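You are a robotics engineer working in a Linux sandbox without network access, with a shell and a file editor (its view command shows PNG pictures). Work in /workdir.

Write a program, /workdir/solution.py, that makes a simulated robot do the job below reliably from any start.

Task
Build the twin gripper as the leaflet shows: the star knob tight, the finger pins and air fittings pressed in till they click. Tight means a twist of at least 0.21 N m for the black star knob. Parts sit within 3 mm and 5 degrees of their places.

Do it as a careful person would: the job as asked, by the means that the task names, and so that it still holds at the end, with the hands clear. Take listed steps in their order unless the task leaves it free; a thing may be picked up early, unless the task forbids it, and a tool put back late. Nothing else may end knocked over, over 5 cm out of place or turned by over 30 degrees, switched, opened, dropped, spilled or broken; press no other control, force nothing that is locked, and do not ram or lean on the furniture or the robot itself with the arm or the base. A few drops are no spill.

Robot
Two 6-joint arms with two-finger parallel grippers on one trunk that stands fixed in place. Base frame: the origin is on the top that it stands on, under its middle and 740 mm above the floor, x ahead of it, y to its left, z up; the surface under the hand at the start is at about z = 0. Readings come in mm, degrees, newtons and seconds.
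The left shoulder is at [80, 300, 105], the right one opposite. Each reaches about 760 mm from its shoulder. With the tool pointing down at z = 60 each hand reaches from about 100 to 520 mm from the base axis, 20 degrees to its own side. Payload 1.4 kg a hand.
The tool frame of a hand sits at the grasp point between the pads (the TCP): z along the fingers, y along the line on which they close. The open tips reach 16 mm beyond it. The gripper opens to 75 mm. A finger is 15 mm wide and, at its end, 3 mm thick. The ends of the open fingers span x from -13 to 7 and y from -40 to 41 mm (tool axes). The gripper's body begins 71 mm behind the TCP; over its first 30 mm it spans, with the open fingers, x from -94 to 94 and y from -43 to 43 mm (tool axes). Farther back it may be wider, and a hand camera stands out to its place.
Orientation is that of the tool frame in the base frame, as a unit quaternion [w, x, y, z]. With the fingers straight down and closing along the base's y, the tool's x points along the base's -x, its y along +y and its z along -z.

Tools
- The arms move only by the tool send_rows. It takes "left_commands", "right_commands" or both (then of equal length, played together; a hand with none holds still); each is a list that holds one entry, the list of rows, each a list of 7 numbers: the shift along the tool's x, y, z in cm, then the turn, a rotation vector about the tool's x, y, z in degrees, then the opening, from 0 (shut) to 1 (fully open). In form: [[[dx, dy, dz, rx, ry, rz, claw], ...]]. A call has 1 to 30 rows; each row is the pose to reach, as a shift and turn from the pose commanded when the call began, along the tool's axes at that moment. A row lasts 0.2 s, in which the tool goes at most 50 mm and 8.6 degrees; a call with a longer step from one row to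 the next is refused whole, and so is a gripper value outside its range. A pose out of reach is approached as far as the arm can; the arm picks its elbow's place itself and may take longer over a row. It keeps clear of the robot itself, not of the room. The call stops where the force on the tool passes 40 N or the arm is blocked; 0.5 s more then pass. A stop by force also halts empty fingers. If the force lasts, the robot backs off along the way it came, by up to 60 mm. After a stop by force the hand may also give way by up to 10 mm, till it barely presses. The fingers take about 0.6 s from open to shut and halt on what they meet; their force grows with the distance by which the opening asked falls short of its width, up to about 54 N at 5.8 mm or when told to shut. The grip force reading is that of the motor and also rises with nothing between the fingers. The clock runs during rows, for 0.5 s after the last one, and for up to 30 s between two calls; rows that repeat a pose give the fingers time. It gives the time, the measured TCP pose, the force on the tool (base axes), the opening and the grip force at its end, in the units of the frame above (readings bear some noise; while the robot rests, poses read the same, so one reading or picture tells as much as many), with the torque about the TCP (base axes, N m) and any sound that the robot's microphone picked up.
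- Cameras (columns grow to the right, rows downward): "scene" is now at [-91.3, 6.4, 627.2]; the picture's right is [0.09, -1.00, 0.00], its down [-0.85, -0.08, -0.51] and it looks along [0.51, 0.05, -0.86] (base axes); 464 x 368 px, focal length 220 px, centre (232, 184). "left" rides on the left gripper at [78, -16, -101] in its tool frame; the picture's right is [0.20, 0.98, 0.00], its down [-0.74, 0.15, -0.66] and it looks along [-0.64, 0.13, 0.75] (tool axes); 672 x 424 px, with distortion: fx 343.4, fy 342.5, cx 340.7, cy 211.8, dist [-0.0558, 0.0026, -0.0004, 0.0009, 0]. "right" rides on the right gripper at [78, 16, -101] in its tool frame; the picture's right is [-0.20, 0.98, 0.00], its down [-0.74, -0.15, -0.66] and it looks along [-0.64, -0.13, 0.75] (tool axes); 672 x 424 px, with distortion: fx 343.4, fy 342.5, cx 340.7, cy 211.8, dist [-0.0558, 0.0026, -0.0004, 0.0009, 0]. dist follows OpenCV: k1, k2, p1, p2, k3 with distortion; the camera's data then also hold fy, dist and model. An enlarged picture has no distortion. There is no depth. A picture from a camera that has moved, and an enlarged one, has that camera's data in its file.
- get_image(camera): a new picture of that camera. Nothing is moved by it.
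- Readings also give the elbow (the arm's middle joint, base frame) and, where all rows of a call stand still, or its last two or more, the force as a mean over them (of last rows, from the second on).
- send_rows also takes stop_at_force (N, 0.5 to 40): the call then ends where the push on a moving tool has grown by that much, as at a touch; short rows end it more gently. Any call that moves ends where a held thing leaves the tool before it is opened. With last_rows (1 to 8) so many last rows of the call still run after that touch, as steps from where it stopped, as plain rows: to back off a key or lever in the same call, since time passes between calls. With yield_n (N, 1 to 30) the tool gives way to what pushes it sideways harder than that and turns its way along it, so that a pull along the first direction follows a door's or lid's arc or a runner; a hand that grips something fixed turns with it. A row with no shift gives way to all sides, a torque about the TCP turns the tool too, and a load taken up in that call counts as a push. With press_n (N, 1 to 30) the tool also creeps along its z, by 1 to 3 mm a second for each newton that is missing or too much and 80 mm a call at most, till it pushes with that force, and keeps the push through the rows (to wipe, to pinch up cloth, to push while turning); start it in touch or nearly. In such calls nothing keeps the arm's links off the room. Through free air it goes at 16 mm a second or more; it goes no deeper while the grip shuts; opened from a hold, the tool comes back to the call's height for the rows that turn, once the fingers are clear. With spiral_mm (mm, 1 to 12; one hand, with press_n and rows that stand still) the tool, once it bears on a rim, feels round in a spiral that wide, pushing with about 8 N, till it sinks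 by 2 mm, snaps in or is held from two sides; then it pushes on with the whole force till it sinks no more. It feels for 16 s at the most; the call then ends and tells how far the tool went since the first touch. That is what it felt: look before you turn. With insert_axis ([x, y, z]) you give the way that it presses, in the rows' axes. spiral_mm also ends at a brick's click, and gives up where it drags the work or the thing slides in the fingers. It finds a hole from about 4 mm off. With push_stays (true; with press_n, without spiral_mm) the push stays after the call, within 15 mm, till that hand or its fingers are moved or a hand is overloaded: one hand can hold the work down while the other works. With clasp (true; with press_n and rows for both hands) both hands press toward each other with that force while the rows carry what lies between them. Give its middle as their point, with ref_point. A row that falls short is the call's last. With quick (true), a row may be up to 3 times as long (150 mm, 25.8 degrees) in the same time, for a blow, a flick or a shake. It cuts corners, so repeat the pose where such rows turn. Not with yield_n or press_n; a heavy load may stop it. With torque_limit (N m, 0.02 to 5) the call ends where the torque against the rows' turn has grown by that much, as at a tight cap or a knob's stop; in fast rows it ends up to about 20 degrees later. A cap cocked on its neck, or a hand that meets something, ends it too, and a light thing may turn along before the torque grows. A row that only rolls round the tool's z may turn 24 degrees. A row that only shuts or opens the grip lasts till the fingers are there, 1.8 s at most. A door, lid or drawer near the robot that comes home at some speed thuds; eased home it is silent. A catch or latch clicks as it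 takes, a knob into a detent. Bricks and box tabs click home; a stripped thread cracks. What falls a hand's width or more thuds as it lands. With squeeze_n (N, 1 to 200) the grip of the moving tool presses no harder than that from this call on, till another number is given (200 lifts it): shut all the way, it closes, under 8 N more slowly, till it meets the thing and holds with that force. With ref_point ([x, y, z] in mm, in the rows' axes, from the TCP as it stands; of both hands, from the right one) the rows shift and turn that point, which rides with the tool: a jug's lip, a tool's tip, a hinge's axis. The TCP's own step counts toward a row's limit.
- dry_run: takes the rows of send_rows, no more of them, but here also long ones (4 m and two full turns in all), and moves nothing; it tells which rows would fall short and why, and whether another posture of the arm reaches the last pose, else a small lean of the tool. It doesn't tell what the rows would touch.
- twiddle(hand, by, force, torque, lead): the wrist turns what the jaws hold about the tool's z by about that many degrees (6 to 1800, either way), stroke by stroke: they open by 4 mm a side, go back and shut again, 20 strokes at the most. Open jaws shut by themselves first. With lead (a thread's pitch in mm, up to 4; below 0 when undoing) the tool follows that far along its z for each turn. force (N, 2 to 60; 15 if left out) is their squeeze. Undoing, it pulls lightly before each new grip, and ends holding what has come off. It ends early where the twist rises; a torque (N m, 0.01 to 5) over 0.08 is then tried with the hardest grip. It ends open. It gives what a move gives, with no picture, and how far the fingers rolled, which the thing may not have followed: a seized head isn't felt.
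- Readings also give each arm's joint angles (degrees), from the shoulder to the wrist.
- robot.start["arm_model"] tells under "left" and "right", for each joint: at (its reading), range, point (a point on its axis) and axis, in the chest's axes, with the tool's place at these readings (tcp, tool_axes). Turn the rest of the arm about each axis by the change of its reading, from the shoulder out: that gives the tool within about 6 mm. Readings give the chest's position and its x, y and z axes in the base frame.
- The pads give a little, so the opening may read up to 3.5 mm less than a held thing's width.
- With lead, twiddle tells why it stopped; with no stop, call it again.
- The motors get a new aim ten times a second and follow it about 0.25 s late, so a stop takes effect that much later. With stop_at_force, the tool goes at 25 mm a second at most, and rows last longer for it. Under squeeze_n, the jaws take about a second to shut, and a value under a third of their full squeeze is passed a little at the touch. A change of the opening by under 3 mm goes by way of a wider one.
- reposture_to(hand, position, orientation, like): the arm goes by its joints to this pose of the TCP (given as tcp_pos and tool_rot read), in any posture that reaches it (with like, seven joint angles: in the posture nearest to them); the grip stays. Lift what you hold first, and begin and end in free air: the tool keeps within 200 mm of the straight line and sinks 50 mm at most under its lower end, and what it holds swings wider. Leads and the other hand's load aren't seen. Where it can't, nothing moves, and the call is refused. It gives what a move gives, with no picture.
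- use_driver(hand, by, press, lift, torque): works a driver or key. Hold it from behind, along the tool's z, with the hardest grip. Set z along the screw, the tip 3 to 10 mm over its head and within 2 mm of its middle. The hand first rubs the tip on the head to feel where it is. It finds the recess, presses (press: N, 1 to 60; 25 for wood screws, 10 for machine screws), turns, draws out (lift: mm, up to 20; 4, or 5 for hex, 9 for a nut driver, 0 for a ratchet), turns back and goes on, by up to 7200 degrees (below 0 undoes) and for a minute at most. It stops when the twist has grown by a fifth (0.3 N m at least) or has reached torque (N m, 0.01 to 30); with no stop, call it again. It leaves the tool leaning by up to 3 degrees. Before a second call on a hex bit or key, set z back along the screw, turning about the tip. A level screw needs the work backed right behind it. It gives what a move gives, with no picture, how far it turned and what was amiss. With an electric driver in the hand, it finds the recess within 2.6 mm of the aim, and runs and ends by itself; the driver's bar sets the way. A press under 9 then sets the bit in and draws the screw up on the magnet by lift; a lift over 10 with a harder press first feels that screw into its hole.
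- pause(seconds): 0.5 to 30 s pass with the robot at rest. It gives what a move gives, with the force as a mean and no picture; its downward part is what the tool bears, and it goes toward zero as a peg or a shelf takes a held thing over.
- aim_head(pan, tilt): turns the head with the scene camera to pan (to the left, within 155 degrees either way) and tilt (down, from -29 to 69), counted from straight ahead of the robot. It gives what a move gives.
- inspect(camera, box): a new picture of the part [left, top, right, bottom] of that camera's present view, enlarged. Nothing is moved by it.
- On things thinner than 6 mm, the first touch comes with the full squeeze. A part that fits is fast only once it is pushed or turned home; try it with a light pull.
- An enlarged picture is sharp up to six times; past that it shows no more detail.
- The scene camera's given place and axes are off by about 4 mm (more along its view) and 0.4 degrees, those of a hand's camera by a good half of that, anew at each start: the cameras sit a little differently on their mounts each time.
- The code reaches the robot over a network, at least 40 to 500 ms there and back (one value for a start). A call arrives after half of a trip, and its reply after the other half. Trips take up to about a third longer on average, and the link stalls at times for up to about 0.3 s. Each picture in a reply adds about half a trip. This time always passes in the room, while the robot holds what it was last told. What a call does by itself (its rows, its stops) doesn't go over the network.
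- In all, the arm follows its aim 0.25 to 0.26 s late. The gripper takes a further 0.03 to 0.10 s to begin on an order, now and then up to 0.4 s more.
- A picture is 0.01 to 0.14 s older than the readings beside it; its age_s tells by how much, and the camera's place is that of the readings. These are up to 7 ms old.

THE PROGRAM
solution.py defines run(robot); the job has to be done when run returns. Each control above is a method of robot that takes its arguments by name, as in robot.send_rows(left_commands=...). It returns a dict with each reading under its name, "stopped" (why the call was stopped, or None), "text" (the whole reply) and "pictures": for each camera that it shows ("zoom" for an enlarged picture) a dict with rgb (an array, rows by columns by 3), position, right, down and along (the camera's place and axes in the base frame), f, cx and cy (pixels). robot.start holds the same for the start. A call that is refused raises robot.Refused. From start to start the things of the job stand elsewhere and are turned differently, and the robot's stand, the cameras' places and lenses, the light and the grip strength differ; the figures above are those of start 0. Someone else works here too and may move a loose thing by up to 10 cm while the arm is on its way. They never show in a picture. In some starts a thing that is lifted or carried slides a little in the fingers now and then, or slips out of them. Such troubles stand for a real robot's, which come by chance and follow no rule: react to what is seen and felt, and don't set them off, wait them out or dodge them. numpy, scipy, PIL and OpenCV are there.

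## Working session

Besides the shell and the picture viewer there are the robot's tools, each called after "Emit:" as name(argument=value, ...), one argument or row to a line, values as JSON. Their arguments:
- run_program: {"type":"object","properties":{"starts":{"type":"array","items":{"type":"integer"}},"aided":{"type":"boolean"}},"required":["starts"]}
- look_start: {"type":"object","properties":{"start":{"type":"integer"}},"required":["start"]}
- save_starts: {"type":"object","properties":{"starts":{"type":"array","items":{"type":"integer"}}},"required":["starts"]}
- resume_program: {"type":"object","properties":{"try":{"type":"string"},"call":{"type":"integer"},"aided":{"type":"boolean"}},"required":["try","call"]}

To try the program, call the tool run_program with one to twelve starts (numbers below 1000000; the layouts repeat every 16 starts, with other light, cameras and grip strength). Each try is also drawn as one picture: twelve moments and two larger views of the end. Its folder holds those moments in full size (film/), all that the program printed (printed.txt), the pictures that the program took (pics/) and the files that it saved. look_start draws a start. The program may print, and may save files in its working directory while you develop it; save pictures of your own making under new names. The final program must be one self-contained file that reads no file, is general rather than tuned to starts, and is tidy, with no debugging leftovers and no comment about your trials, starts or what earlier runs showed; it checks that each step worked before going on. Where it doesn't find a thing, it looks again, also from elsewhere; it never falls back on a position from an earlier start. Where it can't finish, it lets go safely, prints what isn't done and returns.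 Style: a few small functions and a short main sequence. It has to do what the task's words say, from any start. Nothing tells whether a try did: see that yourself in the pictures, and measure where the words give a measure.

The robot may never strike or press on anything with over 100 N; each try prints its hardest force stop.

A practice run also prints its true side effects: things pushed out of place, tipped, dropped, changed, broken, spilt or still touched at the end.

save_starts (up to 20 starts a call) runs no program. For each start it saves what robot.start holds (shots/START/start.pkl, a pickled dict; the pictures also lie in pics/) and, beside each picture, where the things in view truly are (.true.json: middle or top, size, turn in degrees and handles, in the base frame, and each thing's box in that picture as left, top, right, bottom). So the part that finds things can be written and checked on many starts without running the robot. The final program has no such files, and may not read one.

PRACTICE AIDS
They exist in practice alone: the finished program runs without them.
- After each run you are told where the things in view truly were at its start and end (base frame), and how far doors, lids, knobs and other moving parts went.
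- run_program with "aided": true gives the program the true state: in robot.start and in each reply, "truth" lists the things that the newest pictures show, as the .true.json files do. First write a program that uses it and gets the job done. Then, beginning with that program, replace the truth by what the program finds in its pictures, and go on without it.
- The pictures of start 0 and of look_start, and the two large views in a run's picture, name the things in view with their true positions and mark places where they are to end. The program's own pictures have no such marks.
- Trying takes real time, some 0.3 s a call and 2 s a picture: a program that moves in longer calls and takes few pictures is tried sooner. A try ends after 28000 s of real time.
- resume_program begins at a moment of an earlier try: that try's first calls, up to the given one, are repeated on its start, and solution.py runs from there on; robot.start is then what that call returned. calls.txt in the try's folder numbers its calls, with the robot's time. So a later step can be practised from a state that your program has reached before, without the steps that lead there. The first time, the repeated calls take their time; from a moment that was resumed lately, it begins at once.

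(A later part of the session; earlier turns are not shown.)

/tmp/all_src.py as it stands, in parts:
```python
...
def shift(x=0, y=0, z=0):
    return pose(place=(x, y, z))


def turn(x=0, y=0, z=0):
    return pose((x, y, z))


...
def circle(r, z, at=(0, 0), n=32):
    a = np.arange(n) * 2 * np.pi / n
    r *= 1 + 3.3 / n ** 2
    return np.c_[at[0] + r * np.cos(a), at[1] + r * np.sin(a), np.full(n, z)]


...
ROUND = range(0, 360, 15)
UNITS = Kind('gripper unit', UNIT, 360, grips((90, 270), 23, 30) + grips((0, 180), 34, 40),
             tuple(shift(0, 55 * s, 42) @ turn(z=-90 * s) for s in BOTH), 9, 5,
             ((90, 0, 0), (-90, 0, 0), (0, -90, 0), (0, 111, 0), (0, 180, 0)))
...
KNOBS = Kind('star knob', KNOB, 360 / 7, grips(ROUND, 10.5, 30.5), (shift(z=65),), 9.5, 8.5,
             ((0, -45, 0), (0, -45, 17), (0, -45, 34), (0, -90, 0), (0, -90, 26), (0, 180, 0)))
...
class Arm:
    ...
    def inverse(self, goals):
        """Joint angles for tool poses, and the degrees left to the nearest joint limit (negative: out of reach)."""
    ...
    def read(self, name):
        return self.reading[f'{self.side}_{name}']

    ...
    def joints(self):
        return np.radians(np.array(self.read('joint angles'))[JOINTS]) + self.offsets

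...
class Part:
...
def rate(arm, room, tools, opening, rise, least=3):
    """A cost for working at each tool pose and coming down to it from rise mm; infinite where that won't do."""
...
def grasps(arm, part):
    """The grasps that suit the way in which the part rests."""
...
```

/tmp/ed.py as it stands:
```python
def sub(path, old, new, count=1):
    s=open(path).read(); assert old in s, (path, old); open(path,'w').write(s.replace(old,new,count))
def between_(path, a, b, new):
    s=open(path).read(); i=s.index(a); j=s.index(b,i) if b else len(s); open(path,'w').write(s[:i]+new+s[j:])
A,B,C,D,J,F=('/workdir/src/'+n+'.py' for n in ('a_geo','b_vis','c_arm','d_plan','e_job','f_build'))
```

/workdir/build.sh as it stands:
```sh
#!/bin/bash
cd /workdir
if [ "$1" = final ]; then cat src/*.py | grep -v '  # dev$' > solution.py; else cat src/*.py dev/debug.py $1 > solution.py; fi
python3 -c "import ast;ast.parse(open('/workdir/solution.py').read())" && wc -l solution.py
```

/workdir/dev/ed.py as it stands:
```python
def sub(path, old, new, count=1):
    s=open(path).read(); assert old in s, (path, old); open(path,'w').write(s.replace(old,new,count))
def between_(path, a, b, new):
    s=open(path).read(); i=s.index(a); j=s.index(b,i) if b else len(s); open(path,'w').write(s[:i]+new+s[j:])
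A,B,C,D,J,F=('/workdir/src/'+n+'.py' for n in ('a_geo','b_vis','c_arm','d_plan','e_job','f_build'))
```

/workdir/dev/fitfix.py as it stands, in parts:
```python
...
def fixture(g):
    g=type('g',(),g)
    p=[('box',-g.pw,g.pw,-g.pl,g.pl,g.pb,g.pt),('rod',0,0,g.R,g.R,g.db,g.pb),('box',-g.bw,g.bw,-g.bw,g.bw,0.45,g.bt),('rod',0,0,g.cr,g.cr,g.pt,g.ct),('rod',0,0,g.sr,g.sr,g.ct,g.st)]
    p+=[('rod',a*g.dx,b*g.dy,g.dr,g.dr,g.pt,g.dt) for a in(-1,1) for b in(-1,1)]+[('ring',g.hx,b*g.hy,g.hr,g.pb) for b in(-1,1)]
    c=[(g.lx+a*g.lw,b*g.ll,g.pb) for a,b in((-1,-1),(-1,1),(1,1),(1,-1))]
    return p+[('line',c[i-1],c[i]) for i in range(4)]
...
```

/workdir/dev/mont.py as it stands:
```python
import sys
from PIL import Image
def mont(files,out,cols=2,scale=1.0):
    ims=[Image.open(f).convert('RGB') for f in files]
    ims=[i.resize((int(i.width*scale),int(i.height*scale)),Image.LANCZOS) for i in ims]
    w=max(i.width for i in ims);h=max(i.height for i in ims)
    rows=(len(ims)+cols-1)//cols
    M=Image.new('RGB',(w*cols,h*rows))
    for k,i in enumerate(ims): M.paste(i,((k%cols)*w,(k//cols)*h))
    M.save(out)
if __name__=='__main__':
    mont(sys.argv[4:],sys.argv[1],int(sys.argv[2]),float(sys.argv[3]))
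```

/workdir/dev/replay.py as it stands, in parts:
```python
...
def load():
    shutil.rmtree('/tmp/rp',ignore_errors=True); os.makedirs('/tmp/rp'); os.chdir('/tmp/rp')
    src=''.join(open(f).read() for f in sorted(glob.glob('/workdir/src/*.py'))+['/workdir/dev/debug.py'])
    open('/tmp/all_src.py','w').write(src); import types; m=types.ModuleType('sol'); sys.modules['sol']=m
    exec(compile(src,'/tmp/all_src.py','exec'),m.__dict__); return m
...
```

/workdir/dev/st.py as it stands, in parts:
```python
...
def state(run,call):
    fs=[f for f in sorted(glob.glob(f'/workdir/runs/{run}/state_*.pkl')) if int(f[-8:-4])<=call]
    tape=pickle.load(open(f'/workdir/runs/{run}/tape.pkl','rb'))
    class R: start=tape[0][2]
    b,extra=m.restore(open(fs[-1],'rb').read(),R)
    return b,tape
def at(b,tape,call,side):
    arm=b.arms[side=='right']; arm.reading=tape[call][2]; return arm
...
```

```bash
cd /workdir; for d in runs/02[489]_*; do [ -f $d/notes.txt ] && { echo == $d; grep -E "TAP star|roll 240|roll -240|pull" $d/notes.txt | head -6 | cut -c1-150; }; done 2>/dev/null | head -120; grep -n "q\[:, 5\]\|\[:, 5\]\|joints()\[5\]" bak/v5/*.py bak/v4/*.py 2>/dev/null
```

```text
== runs/024_start33
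 246 TAP star knob 0 [ 0.07  0.14  0.04 -0.14  0.64  7.35]
 248 roll 240 34 Mz 0.00 w 29.10
 249 pull 10.53 [0.0, 1.8, -6.5]
 258 roll -240 18 Mz -0.05 w 40.20
 264 roll 240 35 Mz 0.02 w 29.10
 267 roll -240 35 Mz -0.03 w 40.20
== runs/024_start34
 255 TAP star knob 0 [ 0.45  0.07  0.48 -0.82  0.94  6.64]
 257 roll 240 34 Mz 0.06 w 28.40
 258 pull 10.39 [-1.3, 3.7, -4.2]
 266 roll -240 17 Mz -0.02 w 39.60
 272 roll 240 34 Mz 0.06 w 28.80
 275 roll -240 34 Mz -0.03 w 40.00
== runs/024_start35
 200 TAP star knob 0 [ 0.43  0.25 -0.08  0.82  1.1   7.27]
 202 roll 240 33 Mz 0.05 w 29.20
 203 pull 10.86 [-1.3, 4.3, -3.5]
 210 roll -240 0 Mz -0.01 w 40.20
 216 roll 240 17 Mz 0.03 w 29.00
 219 roll -240 34 Mz -0.03 w 40.00
== runs/024_start36
 235 TAP star knob 0 [-0.51  0.49 -0.47 -0.44  0.1   7.75]
 236 roll 240 2 Mz 0.05 w 29.20
 237 pull 10.99 [-3.3, -1.7, -5.7]
 245 roll -240 17 Mz -0.03 w 40.00
 251 roll 240 34 Mz 0.04 w 29.20
 254 roll -240 34 Mz -0.04 w 40.30
== runs/024_start37
== runs/024_start38
 259 TAP star knob 0 [-0.44  0.56  0.06 -0.26 -1.62  6.93]
 261 roll 240 33 Mz 0.02 w 29.20
 262 pull 10.76 [-0.2, 2.2, -5.5]
 270 roll -240 17 Mz -0.03 w 40.20
 276 roll 240 34 Mz -0.04 w 28.70
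 279 roll -240 34 Mz -0.01 w 39.70
== runs/024_start39
 295 TAP star knob 0 [ 0.36  0.06  0.07 -0.57  0.28  6.95]
 296 roll 240 2 Mz 0.04 w 28.90
 297 pull 10.77 [0.2, 0.5, -5.8]
 304 roll -240 17 Mz 0.00 w 40.00
 312 roll 240 34 Mz 0.08 w 29.20
 315 roll -240 34 Mz -0.01 w 40.20
== runs/024_start41
 193 TAP star knob 0 [-0.74 -0.05  0.06  0.4  -1.44  7.18]
 195 roll 240 32 Mz 0.05 w 28.80
 196 pull 10.66 [-1.2, 3.5, -2.9]
 203 roll -240 0 Mz -0.04 w 39.70
 209 roll 240 17 Mz 0.10 w 29.10
 212 roll -240 34 Mz 0.03 w 40.00
== runs/024_start42
 201 TAP star knob 0 [ 0.51  0.35 -0.08 -0.24  1.66  6.78]
 203 roll 240 33 Mz 0.02 w 28.70
 204 pull 10.82 [-1.3, 2.5, -5.8]
 212 roll -240 17 Mz 0.00 w 39.70
 218 roll 240 34 Mz 0.03 w 29.00
 221 roll -240 34 Mz 0.01 w 40.00
== runs/024_start43
== runs/024_start44
 256 TAP star knob 0 [-0.43  0.42  0.15 -0.32 -0.33  9.1 ]
 269 TAP star knob 1 [-0.51  0.37  0.12 -0.35 -0.71  6.33]
 271 roll 240 33 Mz -0.01 w 28.80
 272 pull 10.63 [-1.6, 1.9, -3.6]
 280 roll -240 17 Mz -0.04 w 39.70
 288 roll 240 34 Mz 0.04 w 28.60
== runs/024_start45
 308 TAP star knob 0 [ 0.08 -0.04 -0.13  0.25 -0.96  6.78]
 309 roll 240 1 Mz 0.08 w 29.10
 310 pull 10.43 [-4.8, -2.4, -4.8]
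 316 roll -240 0 Mz 0.01 w 40.20
 323 roll 240 17 Mz 0.00 w 29.40
 326 roll -240 34 Mz -0.03 w 40.20
== runs/028_start46
 293 TAP star knob 0 [-0.33  0.64  0.2  -1.26 -0.33  6.79]
 294 roll 240 1 Mz 0.03 w 28.50
 295 pull 10.88 [-1.8, -0.6, -7.4]
 302 roll -240 17 Mz -0.03 w 40.60
 308 roll 240 34 Mz 0.00 w 28.50
 311 roll -240 34 Mz 0.00 w 40.30
== runs/028_start47
== runs/028_start49
 293 TAP star knob 0 [-0.5   0.43  0.11 -0.27 -0.87  6.85]
 295 roll 240 34 Mz 0.03 w 29.10
 296 pull 10.23 [-1.2, 2.3, -6.7]
 304 roll -240 18 Mz -0.01 w 40.30
 312 roll 240 35 Mz -0.02 w 29.10
 315 roll -240 35 Mz -0.04 w 40.30
== runs/028_start51
 381 TAP star knob 0 [ 0.34  0.54  0.02 -1.67  0.18  6.99]
 383 roll 240 33 Mz 0.11 w 28.80
 384 pull 10.85 [-3.5, 5.5, -4.3]
 391 roll -240 0 Mz -0.01 w 40.00
 396 roll 240 17 Mz 0.04 w 28.50
 399 roll -240 34 Mz -0.03 w 39.70
== runs/029_start47
== runs/029_start48
== runs/029_start50
 840 TAP star knob 0 [ 0.33 -0.28 -0.04  1.34  0.61  5.95]
 840 roll 240 0 Mz -0.02 w 29.30
 841 pull 3.40 [-0.5, -0.1, -0.7]
 856 TAP star knob 1 [0.27 0.18 0.22 0.45 0.14 6.19]
 856 roll 240 0 Mz -0.02 w 29.30
 857 pull 2.11 [-2.0, -2.5, -1.7]
== runs/029_start52
bak/v5/f_build.py:165:    best = np.argmin(cost - 3 * (kind is KNOBS) * arm.inverse(tools)[0][:, 5])
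bak/v5/f_build.py:174:        if count == 0 or kind is KNOBS and arm.joints()[5] < 0:
bak/v4/d_plan.py:222:    cost = rate(arm, room, tools, arm.read('grip_width') + 8, rise) - 3 * wound * arm.inverse(tools)[0][:, 5]
bak/v4/f_build.py:170:        if count == 0 or kind is KNOBS and arm.joints()[5] < 0:
```

```bash
cd /workdir; cat > /tmp/q.py <<'E'
exec(open('/workdir/dev/st.py').read())
np.set_printoptions(linewidth=200,suppress=True,precision=1)
for run in ['028_start46','028_start49']:
    notes=open(f'/workdir/runs/{run}/notes.txt').read().split('\n')
    c=[int(l.split()[0]) for l in notes if 'TAP star' in l][0]
    b,t=state(run,c)
    for k in range(c-1,c+5):
        r=t[k][2]
        if 'left_joint angles' in r: print(run,k,t[k][0],r['left_joint angles'],r['right_joint angles'])
    print(b.arms[0].axes, np.degrees(b.arms[0].limits))
E
python3 /tmp/q.py
```

```text
028_start46 292 send_rows [-35.4, -15.9, 0.0, 103.3, 73.3, 87.5, 0.8] [27.4, 0.2, 0.0, 112.0, 69.3, 88.1, 101.5]
028_start46 293 send_rows [-35.4, -15.9, 0.0, 103.3, 73.3, 87.5, 0.8] [27.4, 0.2, 0.0, 112.0, 69.3, 88.1, 101.5]
028_start46 294 send_rows [-35.4, -15.9, 0.0, 103.3, 73.3, 87.5, 0.8] [27.7, -1.4, 0.0, 113.6, 68.8, 87.9, 108.7]
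028_start46 295 send_rows [-35.4, -15.9, 0.0, 103.3, 73.3, 87.5, 0.8] [27.8, -1.1, 0.0, 113.3, 69.3, 88.0, 108.7]
028_start46 296 send_rows [-35.4, -15.9, 0.0, 103.3, 73.3, 87.5, 0.8] [27.6, -1.1, 0.0, 113.4, 69.0, 87.9, 108.6]
028_start46 297 send_rows [-35.4, -15.9, 0.0, 103.3, 73.3, 87.5, 0.8] [27.8, -1.1, 0.0, 113.4, 69.0, 88.2, 108.7]
[[ 0.  0. -1.]
 [ 0.  1.  0.]
 [ 0.  1.  0.]
 [ 0.  1.  0.]
 [ 1. -0. -0.]
 [ 0.  0.  1.]] [[-148.  173.]
 [ -88.  118.]
 [   2.  175.]
 [ -88.   88.]
 [   2.  178.]
 [-118.  118.]]
028_start49 292 send_rows [23.6, -14.8, 0.0, 125.1, 70.2, 87.4, 99.5] [-33.3, -18.9, 0.0, 105.8, 71.7, 92.5, -4.5]
028_start49 293 send_rows [23.4, -14.8, 0.0, 125.0, 70.3, 87.3, 99.4] [-33.3, -18.9, 0.0, 105.8, 71.7, 92.5, -4.5]
028_start49 294 send_rows [40.4, -0.7, 0.0, 112.9, 70.7, 89.3, -20.4] [-33.3, -18.9, 0.0, 105.8, 71.7, 92.5, -4.5]
028_start49 295 send_rows [49.2, -15.4, 0.0, 125.5, 71.0, 92.0, -108.0] [-33.3, -18.9, 0.0, 105.8, 71.7, 92.5, -4.5]
028_start49 296 send_rows [49.2, -15.2, 0.0, 125.3, 71.5, 92.0, -108.1] [-33.3, -18.9, 0.0, 105.8, 71.7, 92.5, -4.5]
028_start49 297 send_rows [49.2, -15.3, 0.0, 125.5, 71.1, 92.0, -108.1] [-33.3, -18.9, 0.0, 105.8, 71.7, 92.5, -4.5]
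[[ 0.  0. -1.]
 [ 0.  1.  0.]
 [ 0.  1.  0.]
 [ 0.  1.  0.]
 [ 1. -0. -0.]
 [ 0.  0.  1.]] [[-148.  173.]
 [ -88.  118.]
 [   2.  175.]
 [ -88.   88.]
 [   2.  178.]
 [-118.  118.]]
```

```bash
cd /workdir; mkdir -p bak/v5b; cp src/*.py bak/v5b/; cat > /tmp/e.py <<'E'
exec(open('/workdir/dev/ed.py').read())
sub(F,"best = np.argmin(cost - 3 * (kind is KNOBS) * arm.inverse(tools)[0][:, 5])","best = np.argmin(cost - 3 * (kind is KNOBS) * arm.sign * arm.inverse(tools)[0][:, 5])")
sub(F,"kind is KNOBS and arm.joints()[5] < 0","kind is KNOBS and arm.sign * arm.joints()[5] < 0")
E
python3 /tmp/e.py; python3 - <<'E'
import pickle
t=pickle.load(open('/workdir/runs/028_start46/tape.pkl','rb'))
for s in ('left','right'): print(s,t[0][2]['arm_model'][s]['axis'],t[0][2]['arm_model'][s]['range'])
E
cat dev/n.sh; grep -nE "PLAN|spots|TROUBLE|gripped" runs/032_start48/notes.txt | cut -c1-330; ls runs/032_start48/state*
```

```text
left [[0.0, 0.0, -1.0], [0.0068, 1.0, 0.0], [0.0, 0.0, 0.0], [0.0068, 1.0, 0.0], [0.0068, 1.0, 0.0], [0.9996, -0.0068, -0.0258], [0.0259, 0.0044, 0.9997]] [[-148.0, 173.0], [-88.0, 118.0], [0.0, 0.0], [2.0, 175.0], [-88.0, 88.0], [2.0, 178.0], [-118.0, 118.0]]
right [[0.0, 0.0, 1.0], [-0.007, 1.0, 0.0], [0.0, 0.0, 0.0], [-0.007, 1.0, 0.0], [-0.007, 1.0, 0.0], [-0.9992, -0.007, 0.0388], [-0.0388, 0.0065, -0.9992]] [[-148.0, 173.0], [-88.0, 118.0], [0.0, 0.0], [2.0, 175.0], [-88.0, 88.0], [2.0, 178.0], [-118.0, 118.0]]
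#!/bin/bash
# n.sh RUN from to : compact notes
awk -v a=${2:-0} -v b=${3:-99999} '$1+0>=a && $1+0<=b && $1 ~ /^[0-9]+$/' /workdir/runs/$1/notes.txt | grep -v -E "${4:- shot | settle | loose | travel | dry }" | sed -e 's/; the commanded pose is now the measured one//g' -e 's/  */ /g' -e 's/since the first touch//; s/send_rows //' | cut -c1-${5:-230}
3:  15 PLAN gripper unit None right ('right', -50, 40, 2) 8.98 [173.3  185.76  20.36]
18:  29 gripped 39.60 54.30 [  0.02 129.98  -0.05 -26.73  -0.07  32.42]
55:  65 spots ['40.5 369,217 t90', '39.9 390,190 t90', '40.8 338,234 t90', '40.6 414,172 t90', '40.3 273,273 t90', '39.7 318,273 t90', '44.1 397,189 t90', '42.7 98,-47 t90', '39.8 268,277 t90', '45.0 345,235 t90', '45.3 262,324 t90', '41.1 390,235 t90', '52.2 313,277 t90', '40.2 367,223 t90', '41.3 277,268 t90', '44.6 262,279 t9
71:  86 PLAN gripper unit None right ('right', -45, 40, 2) 3.83 [300.   255.    20.53]
83:  97 gripped 39.60 54.40 [ -0.35 134.76   0.07 -24.53  -0.76  35.36]
118: 131 spots ['40.7 369,217 t90', '40.5 390,190 t90', '41.7 338,234 t90', '41.1 273,273 t90', '44.4 318,273 t90', '40.9 367,268 t90', '43.5 98,-47 t90', '45.6 397,189 t90', '44.7 322,268 t90', '41.3 268,277 t90', '41.5 390,235 t90', '41.7 273,318 t90', '40.7 268,322 t90', '42.0 277,268 t90', '42.2 415,165 t90', '50.8 102,-42 t
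132: 152 PLAN gripper unit None right ('right', -45, 40, 2) 3.90 [390.   165.    20.53]
150: 169 gripped 39.60 53.80 [  0.08 135.18  -0.22 -23.4    0.13  35.83]
189: 207 spots ['40.8 369,217 t90', '44.6 390,190 t90', '41.9 338,234 t90', '41.1 273,273 t90', '44.4 318,273 t90', '40.9 367,268 t90', '43.5 98,-47 t90', '44.8 322,268 t90', '41.7 390,235 t90', '41.8 273,318 t90', '40.7 268,322 t90', '47.1 262,324 t90', '42.0 415,165 t90', '42.1 277,268 t90', '42.5 268,277 t90', '51.8 383,189 t
206: 230 PLAN gripper unit None right ('right', -45, 40, 2) 3.98 [255.   300.    20.53]
219: 242 gripped 39.60 53.60 [  0.07 135.     0.08 -24.9   -0.17  35.36]
256: 278 spots ['40.7 369,217 t90', '44.6 390,190 t90', '41.1 273,273 t90', '42.6 338,234 t90', '44.4 318,273 t90', '40.8 367,268 t90', '43.5 98,-47 t90', '44.8 322,268 t90', '45.7 273,318 t90', '44.7 268,322 t90', '42.1 268,277 t90', '42.3 390,235 t90', '42.1 277,268 t90', '42.1 415,165 t90', '42.2 318,318 t90', '44.7 367,223 t
269: 296 PLAN gripper unit None right ('right', -45, 40, 2) 3.99 [345.   210.    20.53]
283: 309 gripped 39.60 53.60 [ -0.09 135.22  -0.19 -23.26  -0.02  36.2 ]
334: 359 spots ['44.7 369,217 t90', '44.6 390,190 t90', '41.4 338,234 t90', '41.1 273,273 t90', '44.4 318,273 t90', '40.9 367,268 t90', '43.4 98,-47 t90', '41.2 390,235 t90', '41.2 268,277 t90', '44.8 322,268 t90', '50.3 262,324 t90', '45.7 273,318 t90', '44.7 268,322 t90', '41.8 415,165 t90', '42.1 277,268 t90', '96.3 414,217 t
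351: 383 PLAN gripper unit None right ('right', -40, 40, 2) 4.71 [345.   255.    20.53]
367: 398 gripped 39.60 54.00 [ -0.27 139.93  -0.18 -21.66   0.41  37.92]
432: 462 spots ['6.6 115,-59 t0', '34.3 114,-105 t0', '6.6 115,-57 t0', '7.9 115,-104 t0', '10.1 115,-102 t0', '45.5 369,217 t90', '45.4 390,190 t90', '42.0 273,273 t90', '42.7 338,279 t90', '45.5 367,268 t90', '41.5 318,318 t90', '46.1 318,273 t90', '45.6 322,268 t90', '95.4 324,262 t90', '46.6 273,318 t90', '45.5 268,322 t90',
445: 481 PLAN gripper unit 1 left ('left', 0, 40, 2) 1.26 [120.   -60.    25.23]
460: 494 gripped 39.50 53.50 [ -0.01 180.    -0.02   0.51   0.32  46.19]
runs/032_start48/state_0000.pkl
runs/032_start48/state_0085.pkl
runs/032_start48/state_0151.pkl
runs/032_start48/state_0229.pkl
runs/032_start48/state_0295.pkl
runs/032_start48/state_0382.pkl
runs/032_start48/state_0480.pkl
runs/032_start48/state_0515.pkl
```

```bash
cd /workdir; dev/n.sh 030_start52 480 510 "settle|approach|dry" 220; ls runs/030_start52 | head -80 | tr '\n' ' '
```

```text
 488 loose bar 238,105,5 s0.88 t0; knob 100,27,10 s0.77 t0; pin 152,-30,18 s0.90 t0; pin 104,-156,18 s0.89 t0; pin 433,40,18 s0.88 t0; pin 355,-192,18 s0.88 t0; ting 186,25,15 s0.79 t0; ting 69,-97,15 s0.78 t0
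 491 PLAN clamp bar 0 right ('right', 10, 23.9, 0) 0.36 [237.84 104.89 4.66]
 492 travel right [236.39 103.64 75. ] 2 0.00
 495 loose bar 268,103,5 s0.81 t0; knob 100,27,10 s0.77 t0; pin 152,-30,18 s0.90 t0; pin 104,-156,18 s0.89 t0; pin 433,40,18 s0.88 t0; pin 355,-192,18 s0.88 t0; ting 186,25,15 s0.79 t0; ting 69,-97,15 s0.78 t0
 495 shot 30 glance
 495 TROUBLE the clamp bar is not where it was
 496 travel right [ 248.4 -431.92 190. ] 1 2.00
 498 PLAN clamp bar 0 right ('right', 10, 23.9, 0) 0.42 [268.28 103.03 5.5 ]
 498 travel right [266.74 101.74 75. ] 2 0.00
 501 loose bar 291,100,5 s0.80 t0; knob 100,27,10 s0.77 t0; pin 152,-30,18 s0.90 t0; pin 104,-156,18 s0.89 t0; pin 433,40,18 s0.88 t0; pin 355,-192,18 s0.88 t0; ting 186,25,15 s0.79 t0; ting 69,-97,15 s0.78 t0
 501 shot 31 glance
 501 TROUBLE the clamp bar is not where it was
 502 travel right [ 248.4 -431.92 190. ] 1 2.00
 504 PLAN clamp bar 0 right ('right', 10, 23.9, 0) 0.61 [291.41 100.32 5.12]
 504 travel right [289.84 99.07 75. ] 1 0.00
 506 loose bar 291,100,5 s0.86 t1; knob 100,27,10 s0.77 t0; pin 152,-30,18 s0.90 t0; pin 104,-156,18 s0.89 t0; pin 433,40,18 s0.88 t0; pin 355,-192,18 s0.88 t0; ting 186,25,15 s0.79 t0; ting 69,-97,15 s0.78 t0
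 506 shot 32 glance
 509 sight clamp bar 0.85 0.90 [0.37 0.54 0.05 0.11 1.1 2.03]
 509 shot 33 sight
calls.txt film film.png notes.txt pics printed.txt solution.py state_0000.pkl state_0179.pkl state_0201.pkl state_0207.pkl state_0219.pkl state_0318.pkl state_0350.pkl state_0394.pkl state_0460.pkl state_0476.pkl state_0497.pkl state_0503.pkl state_0534.pkl state_0600.pkl state_0620.pkl state_0668.pkl tape.pkl v001_glance.jpg v002_sight.jpg v003_load.jpg v004_glance.jpg v005_load.jpg v006_load.jpg v007_glance.jpg v008_load.jpg v009_glance.jpg v010_glance.jpg v011_glance.jpg v012_glance.jpg v013_sight.jpg v014_load.jpg v015_glance.jpg v016_load.jpg v017_glance.jpg v018_sight.jpg v019_glance.jpg v020_sight.jpg v021_load.jpg v022_seat.jpg v023_load.jpg v024_seat.jpg v025_load.jpg v026_glance.jpg v027_load.jpg v028_glance.jpg v029_sight.jpg v030_glance.jpg v031_glance.jpg v032_glance.jpg v033_sight.jpg v034_load.jpg v035_seat.jpg v036_load.jpg v037_seat.jpg v038_load.jpg v039_glance.jpg v040_load.jpg v041_glance.jpg v042_sight.jpg v043_glance.jpg v044_sight.jpg v045_load.jpg v046_seat.jpg v047_load.jpg v048_seat.jpg 
```

```bash
cd /workdir/runs/030_start52; python3 ../../dev/mont.py /tmp/m.png 2 1 v028_glance.jpg v030_glance.jpg v031_glance.jpg v032_glance.jpg; ../../dev/n.sh 030_start52 440 491 "settle|approach|dry" 200
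```

```text
 441 spots ['2.0 255,120 t0', '3.3 210,165 t0', '3.7 210,165 t0', '2.5 165,120 t0', '2.5 255,120 t0', '2.6 165,120 t0', '5.4 255,210 t0', '2.1 345,120 t0', '4.9 165,120 t0', '6.3 300,120 t0', '2.5 165
 441 travel right [253.31 116.83 67.73] 3 0.00
 443 loose knob 99,28,10 s0.78 t0; pin 103,-154,18 s0.94 t0; pin 150,-29,18 s0.93 t0; pin 430,41,18 s0.90 t0; pin 352,-190,18 s0.88 t0; ting 184,26,15 s0.82 t0; ting 67,-95,15 s0.78 t0
 443 shot 26 glance
 445 load 0.72 [-0.12 0.38 0.17 -0.61 -0.07 0.43]
 445 shot 27 load
 458 travel right [ 248.4 -431.92 190. ] 2 0.00
 461 PLAN clamp bar 0 right ('right', 10, 23.9, 0) 0.46 [255. 120. 5.5]
 462 travel right [254. 118.27 75. ] 1 -0.06
 465 loose bar 255,120,6 s0.86 t1; knob 99,28,10 s0.78 t0; pin 103,-154,18 s0.94 t0; pin 150,-29,18 s0.93 t0; pin 430,41,18 s0.90 t0; pin 352,-190,18 s0.88 t0; ting 184,26,15 s0.82 t0; ting 67,-95,15 
 465 shot 28 glance
 468 sight clamp bar 0.83 0.89 [ 0.43 0.53 0.11 -0.04 1.45 1.98]
 468 shot 29 sight
 471 gripped 23.60 54.00 [ 0.03 -169.68 0.35 1.21 0.53 18.03]
 472 travel right [281.46 -39.73 114.95] 3 0.00
 473 > {} ['stopped in row 10 (right hand): the held thing left the tool'] F [-0.6, -1.1, 0.0] w 0.00 t 962.60
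 473 TROUBLE the right arm was stopped in row 10 (right hand): the held thing left the tool
 475 travel right [ 248.4 -431.92 190. ] 1 2.00
 488 loose bar 238,105,5 s0.88 t0; knob 100,27,10 s0.77 t0; pin 152,-30,18 s0.90 t0; pin 104,-156,18 s0.89 t0; pin 433,40,18 s0.88 t0; pin 355,-192,18 s0.88 t0; ting 186,25,15 s0.79 t0; ting 69,-97,15
 491 PLAN clamp bar 0 right ('right', 10, 23.9, 0) 0.36 [237.84 104.89 4.66]
```

View /tmp/m.png

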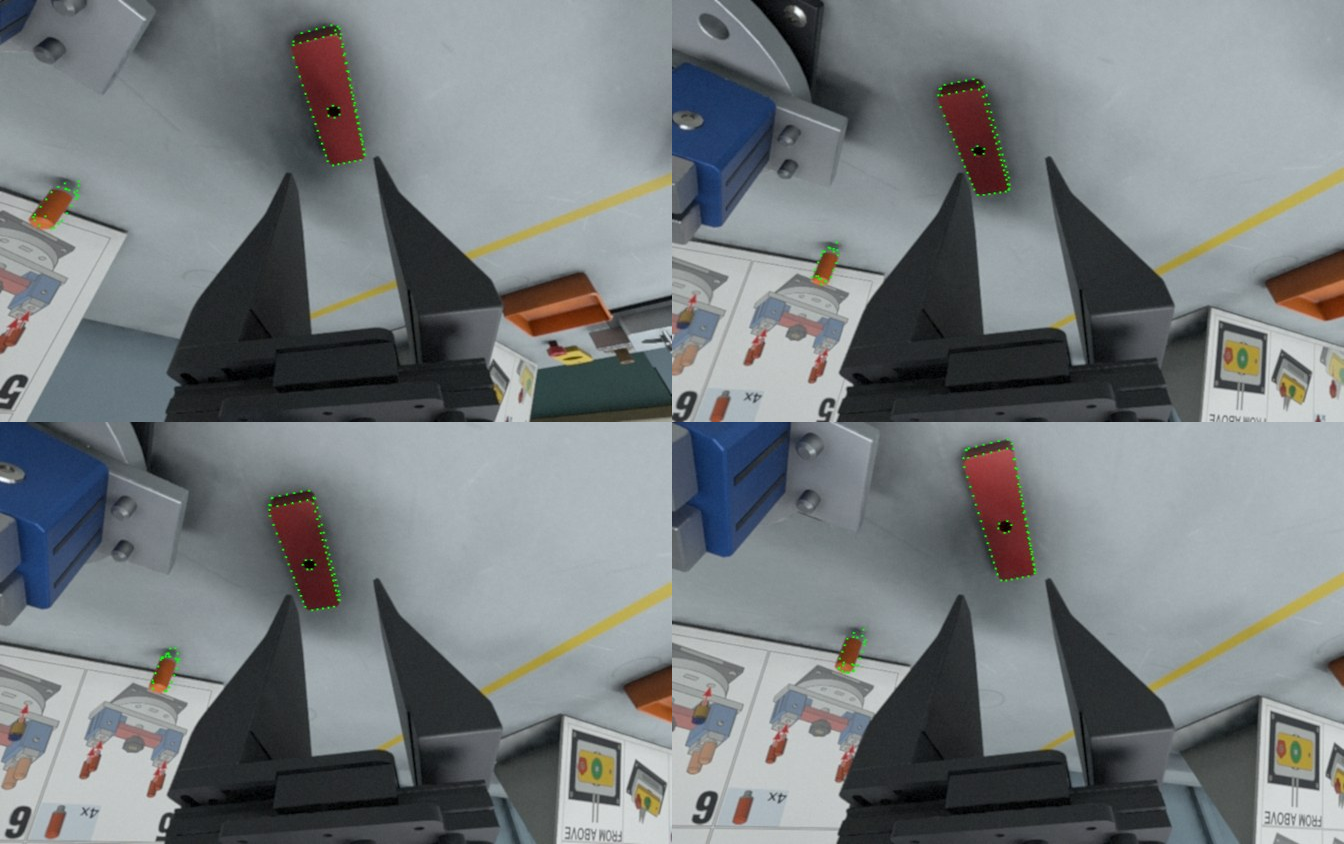

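```bash
cd /workdir; cat dev/replay.py | head -30; ./build.sh; cat > /tmp/q.py <<'E'
exec(open('/workdir/dev/st.py').read())
np.set_printoptions(linewidth=220,suppress=True,precision=1)
b,t=state('032_start48',151)
arm=at(b,t,207,'right'); 
room=b.room()
print('fixture',b.fixture[:3,3])
places = np.array([(x, y, 0) for x in range(120, 440, 45) for y in range(-330, 340, 45)])
for arm in b.arms:
  for lean in (-50,-45,-40,-30,30,40,45,50,55):
    g=[g for g in grasps(arm,Part(UNITS,np.eye(4))) if g.style[1]==lean and g.style[3]==2]
    if not g: print(lean,'not level'); continue
    g=g[0]
    tools=np.array([shift(*p)@turn(z=a)@g.tool for p in places for a in ROUND])
    q,m=arm.inverse(tools)
    c=rate(arm,room,tools,48,40).reshape(len(places),-1).min(1)
    print(arm.side,lean,'ik ok places',((m>3).reshape(len(places),-1).any(1)).sum(),'rate ok',(c<np.inf).sum(),'best',c.min().round(1),[tuple(p[:2]) for p in places[np.argsort(c)[:8]]][:int(min(8,(c<np.inf).sum()))])
E
time python3 /tmp/q.py 2>&1 | sed 's/np.int64//g'
```

```text
"""usage: replay.py RUN [ncalls] -> replays tape through current src in /tmp/rp (notes.txt, overlays)"""
import sys,os,glob,pickle,shutil
class Done(BaseException): pass
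class Tape:
    class Refused(Exception): pass
    def __init__(s,run,n=10**9):
        s.t=pickle.load(open(f'/workdir/runs/{run}/tape.pkl','rb')); s.start=s.t[0][2]; s.i=0; s.n=n
    def __getattr__(s,name):
        def call(**kw):
            s.i+=1
            if s.i>=len(s.t) or s.i>s.n or s.t[s.i][0]!=name:
                print('tape ends/diverges at',s.i,name,s.t[s.i][0] if s.i<len(s.t) else None); raise Done()
            return s.t[s.i][2]
        return call
def load():
    shutil.rmtree('/tmp/rp',ignore_errors=True); os.makedirs('/tmp/rp'); os.chdir('/tmp/rp')
    src=''.join(open(f).read() for f in sorted(glob.glob('/workdir/src/*.py'))+['/workdir/dev/debug.py'])
    open('/tmp/all_src.py','w').write(src); import types; m=types.ModuleType('sol'); sys.modules['sol']=m
    exec(compile(src,'/tmp/all_src.py','exec'),m.__dict__); return m
def play(m,run,n=10**9):
    keep={}; B=m.Bench.__init__
    def init(s,r): B(s,r); keep['b']=s
    m.Bench.__init__=init
    try: m.run(Tape(run,n))
    except Done: pass
    m.Bench.__init__=B
    return keep.get('b')
if __name__=='__main__':
    play(load(),sys.argv[1],int(sys.argv[2]) if len(sys.argv)>2 else 10**9)
1524 solution.py
fixture [277.4  70.    0. ]
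left -50 ik ok places 99 rate ok 44 best 4.5 [((300), (300)), ((300), (165)), ((300), (255)), ((345), (300)), ((345), (210)), ((255), (210)), ((390), (300)), ((345), (255))]
left -45 ik ok places 97 rate ok 56 best 3.7 [((300), (255)), ((300), (165)), ((345), (300)), ((345), (255)), ((255), (210)), ((300), (300)), ((345), (210)), ((300), (210))]
left -40 ik ok places 95 rate ok 70 best 3.1 [((300), (255)), ((300), (165)), ((300), (210)), ((345), (255)), ((345), (300)), ((300), (300)), ((255), (300)), ((255), (210))]
left -30 ik ok places 95 rate ok 81 best 2.0 [((300), (300)), ((255), (255)), ((300), (210)), ((300), (255)), ((120), (75)), ((210), (165)), ((255), (210)), ((345), (255))]
left 30 ik ok places 98 rate ok 80 best 1.5 [((435), (300)), ((390), (300)), ((435), (75)), ((255), (-105)), ((390), (75)), ((390), (-15)), ((435), (165)), ((435), (30))]
left 40 ik ok places 106 rate ok 88 best 2.6 [((255), (-105)), ((300), (-195)), ((345), (-195)), ((390), (75)), ((435), (165)), ((255), (-150)), ((210), (-150)), ((435), (120))]
left 45 ik ok places 110 rate ok 92 best 3.3 [((255), (-105)), ((300), (-195)), ((255), (-150)), ((210), (-150)), ((300), (-240)), ((435), (120)), ((390), (-195)), ((255), (-240))]
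left 50 ik ok places 114 rate ok 86 best 4.1 [((345), (-240)), ((300), (-195)), ((300), (-240)), ((255), (-285)), ((255), (-150)), ((210), (-150)), ((255), (-240)), ((210), (-195))]
left 55 ik ok places 115 rate ok 74 best 4.9 [((210), (-195)), ((255), (-195)), ((300), (-150)), ((255), (-150)), ((390), (-240)), ((300), (-330)), ((165), (-195)), ((300), (-195))]
right -50 ik ok places 98 rate ok 52 best 4.4 [((300), (-240)), ((300), (-330)), ((300), (-195)), ((345), (-240)), ((345), (-330)), ((300), (-150)), ((345), (-285)), ((390), (-330))]
right -45 ik ok places 99 rate ok 56 best 3.7 [((300), (-330)), ((255), (-150)), ((300), (-195)), ((300), (-285)), ((300), (-240)), ((345), (-330)), ((345), (-240)), ((255), (-240))]
right -40 ik ok places 100 rate ok 73 best 3.0 [((300), (-330)), ((255), (-150)), ((300), (-285)), ((300), (-195)), ((165), (-105)), ((345), (-330)), ((255), (-240)), ((345), (-285))]
right -30 ik ok places 100 rate ok 81 best 1.9 [((165), (-105)), ((210), (-150)), ((255), (-195)), ((255), (-330)), ((120), (-60)), ((300), (-285)), ((300), (-240)), ((255), (-285))]
right 30 ik ok places 104 rate ok 85 best 1.5 [((390), (-105)), ((300), (-60)), ((390), (30)), ((390), (-195)), ((435), (-330)), ((345), (-105)), ((435), (30)), ((390), (-15))]
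right 40 ik ok places 111 rate ok 94 best 2.6 [((435), (30)), ((210), (165)), ((390), (-15)), ((390), (-60)), ((435), (-15)), ((255), (255)), ((255), (210)), ((435), (-105))]
right 45 ik ok places 113 rate ok 94 best 3.3 [((210), (165)), ((390), (-15)), ((435), (-15)), ((255), (210)), ((435), (30)), ((435), (-60)), ((435), (-105)), ((390), (30))]
right 50 ik ok places 115 rate ok 95 best 4.1 [((435), (-60)), ((435), (-15)), ((435), (30)), ((390), (-15)), ((390), (30)), ((300), (255)), ((435), (75)), ((390), (120))]
right 55 ik ok places 114 rate ok 80 best 4.9 [((300), (255)), ((165), (120)), ((390), (255)), ((300), (300)), ((390), (120)), ((435), (120)), ((345), (210)), ((345), (255))]
real	1m19.655s
user	1m15.489s
sys	0m4.027s
```

```bash
cd /workdir; ls shots | tr '\n' ' '; ls shots/3 shots/3/pics; python3 - <<'E'
import json,glob
for s in range(16):
    f=glob.glob(f'/workdir/shots/{s}/pics/*scene*.true.json')
    if not f: continue
    d=json.load(open(f[0]))
    items=d if isinstance(d,list) else d.get('things',d)
    if s==0: print(json.dumps(items)[:1200])
E
```

```text
0 1 10 11 12 13 14 15 16 17 18 19 2 20 21 22 23 24 25 26 27 28 29 3 30 31 4 5 6 7 8 9 shots/3:
pics
start.pkl

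shots/3/pics:
000_left.json
000_left.png
000_left.true.json
000_right.json
000_right.png
000_right.true.json
000_scene.json
000_scene.png
000_scene.true.json
[{"name": "blue gripper unit", "centre": [265.0, 334.0, 25.0], "size": [41.0, 40.0, 50.0], "yaw": 36.0, "tilt": 0, "foot_top_z": [0.0, 50.0], "box": [134, 170, 153, 188]}, {"name": "blue gripper unit", "centre": [186.0, 198.0, 25.0], "size": [41.0, 40.0, 50.0], "yaw": 143.0, "tilt": 0, "foot_top_z": [0.0, 50.0], "box": [172, 192, 189, 213]}, {"name": "red clamp bar", "centre": [389.0, -52.0, 6.0], "size": [78.0, 24.0, 11.0], "yaw": -66.0, "tilt": 0, "foot_top_z": [0.0, 11.0], "box": [250, 154, 272, 165]}, {"name": "orange finger pin", "centre": [185.0, 84.0, 19.0], "size": [13.0, 13.0, 37.0], "yaw": 2.0, "tilt": 0, "foot_top_z": [0.0, 37.0], "box": [213, 202, 218, 210]}, {"name": "orange finger pin", "centre": [155.0, -224.0, 19.0], "size": [13.0, 13.0, 37.0], "yaw": -74.0, "tilt": 0, "foot_top_z": [0.0, 37.0], "box": [315, 220, 322, 227]}, {"name": "black star knob", "centre": [409.0, 53.0, 10.0], "size": [30.0, 30.0, 20.0], "yaw": -87.0, "tilt": 0, "foot_top_z": [0.0, 20.0], "box": [228, 147, 236, 156]}, {"name": "green lens", "centre": [320.0, -425.0, 19.0], "size": [50.0, 50.0, 37.0], "yaw": -90.0, "tilt": 0, "foot_top_z": [0.0, 37.0], "box": [363, 173, 380, 191]}, {"name": "ye
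```

```bash
cd /workdir; python3 - <<'E'
import json,glob
import numpy as np
import matplotlib
E
python3 - <<'E'
import json,glob,numpy as np,cv2
img=np.full((4*330,4*420,3),255,np.uint8)
names=set()
for s in range(16):
    things={}
    for k in (s,s+16):
      for f in glob.glob(f'/workdir/shots/{k}/pics/*.true.json'):
        d=json.load(open(f)); items=d if isinstance(d,list) else d.get('things',d)
        for it in items:
            c=it.get('centre') or it.get('top'); 
            if c: things[(it['name'],round(c[0]/8),round(c[1]/8))]=it
    ox,oy=(s%4)*420+210,(s//4)*330+290
    P=lambda x,y:(int(ox-y*0.28),int(oy-x*0.28*1.3))
    cv2.rectangle(img,P(440,340),P(120,-150),(200,200,200),1); cv2.circle(img,P(0,0),4,(0,0,0),-1); cv2.putText(img,str(s),(ox-200,oy-260),0,0.6,(0,0,0))
    for it in things.values():
        c=it.get('centre') or it.get('top'); n=it['name']; names.add(n)
        ours=any(w in n for w in('gripper unit','clamp bar','star knob','finger pin','fitting'))
        sz=it.get('size',[10,10,10]); a=np.radians(it.get('yaw',0)); R=np.array([[np.cos(a),-np.sin(a)],[np.sin(a),np.cos(a)]])
        pts=np.array([P(*(R@np.array([u*sz[0]/2,v*sz[1]/2])+c[:2])) for u,v in((1,1),(1,-1),(-1,-1),(-1,1))])
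        cv2.polylines(img,[pts],True,(0,150,0) if ours else (0,0,255),1)
        if not ours: cv2.putText(img,n[-10:],P(c[0],c[1]),0,0.3,(0,0,0))
cv2.imwrite('/tmp/lay.png',img); print(names)
E
```

```text
{'blue gripper unit', 'red clamp bar', 'red lamp unit', 'white top cap', 'black terminal base', 'yellow lamp unit', 'scrap tray', 'brass air fitting', 'black star knob', 'green lens', 'orange finger pin', 'leaflet'}Traceback (most recent call last):
  File "<stdin>", line 3, in <module>
ModuleNotFoundError: No module named 'matplotlib'
```

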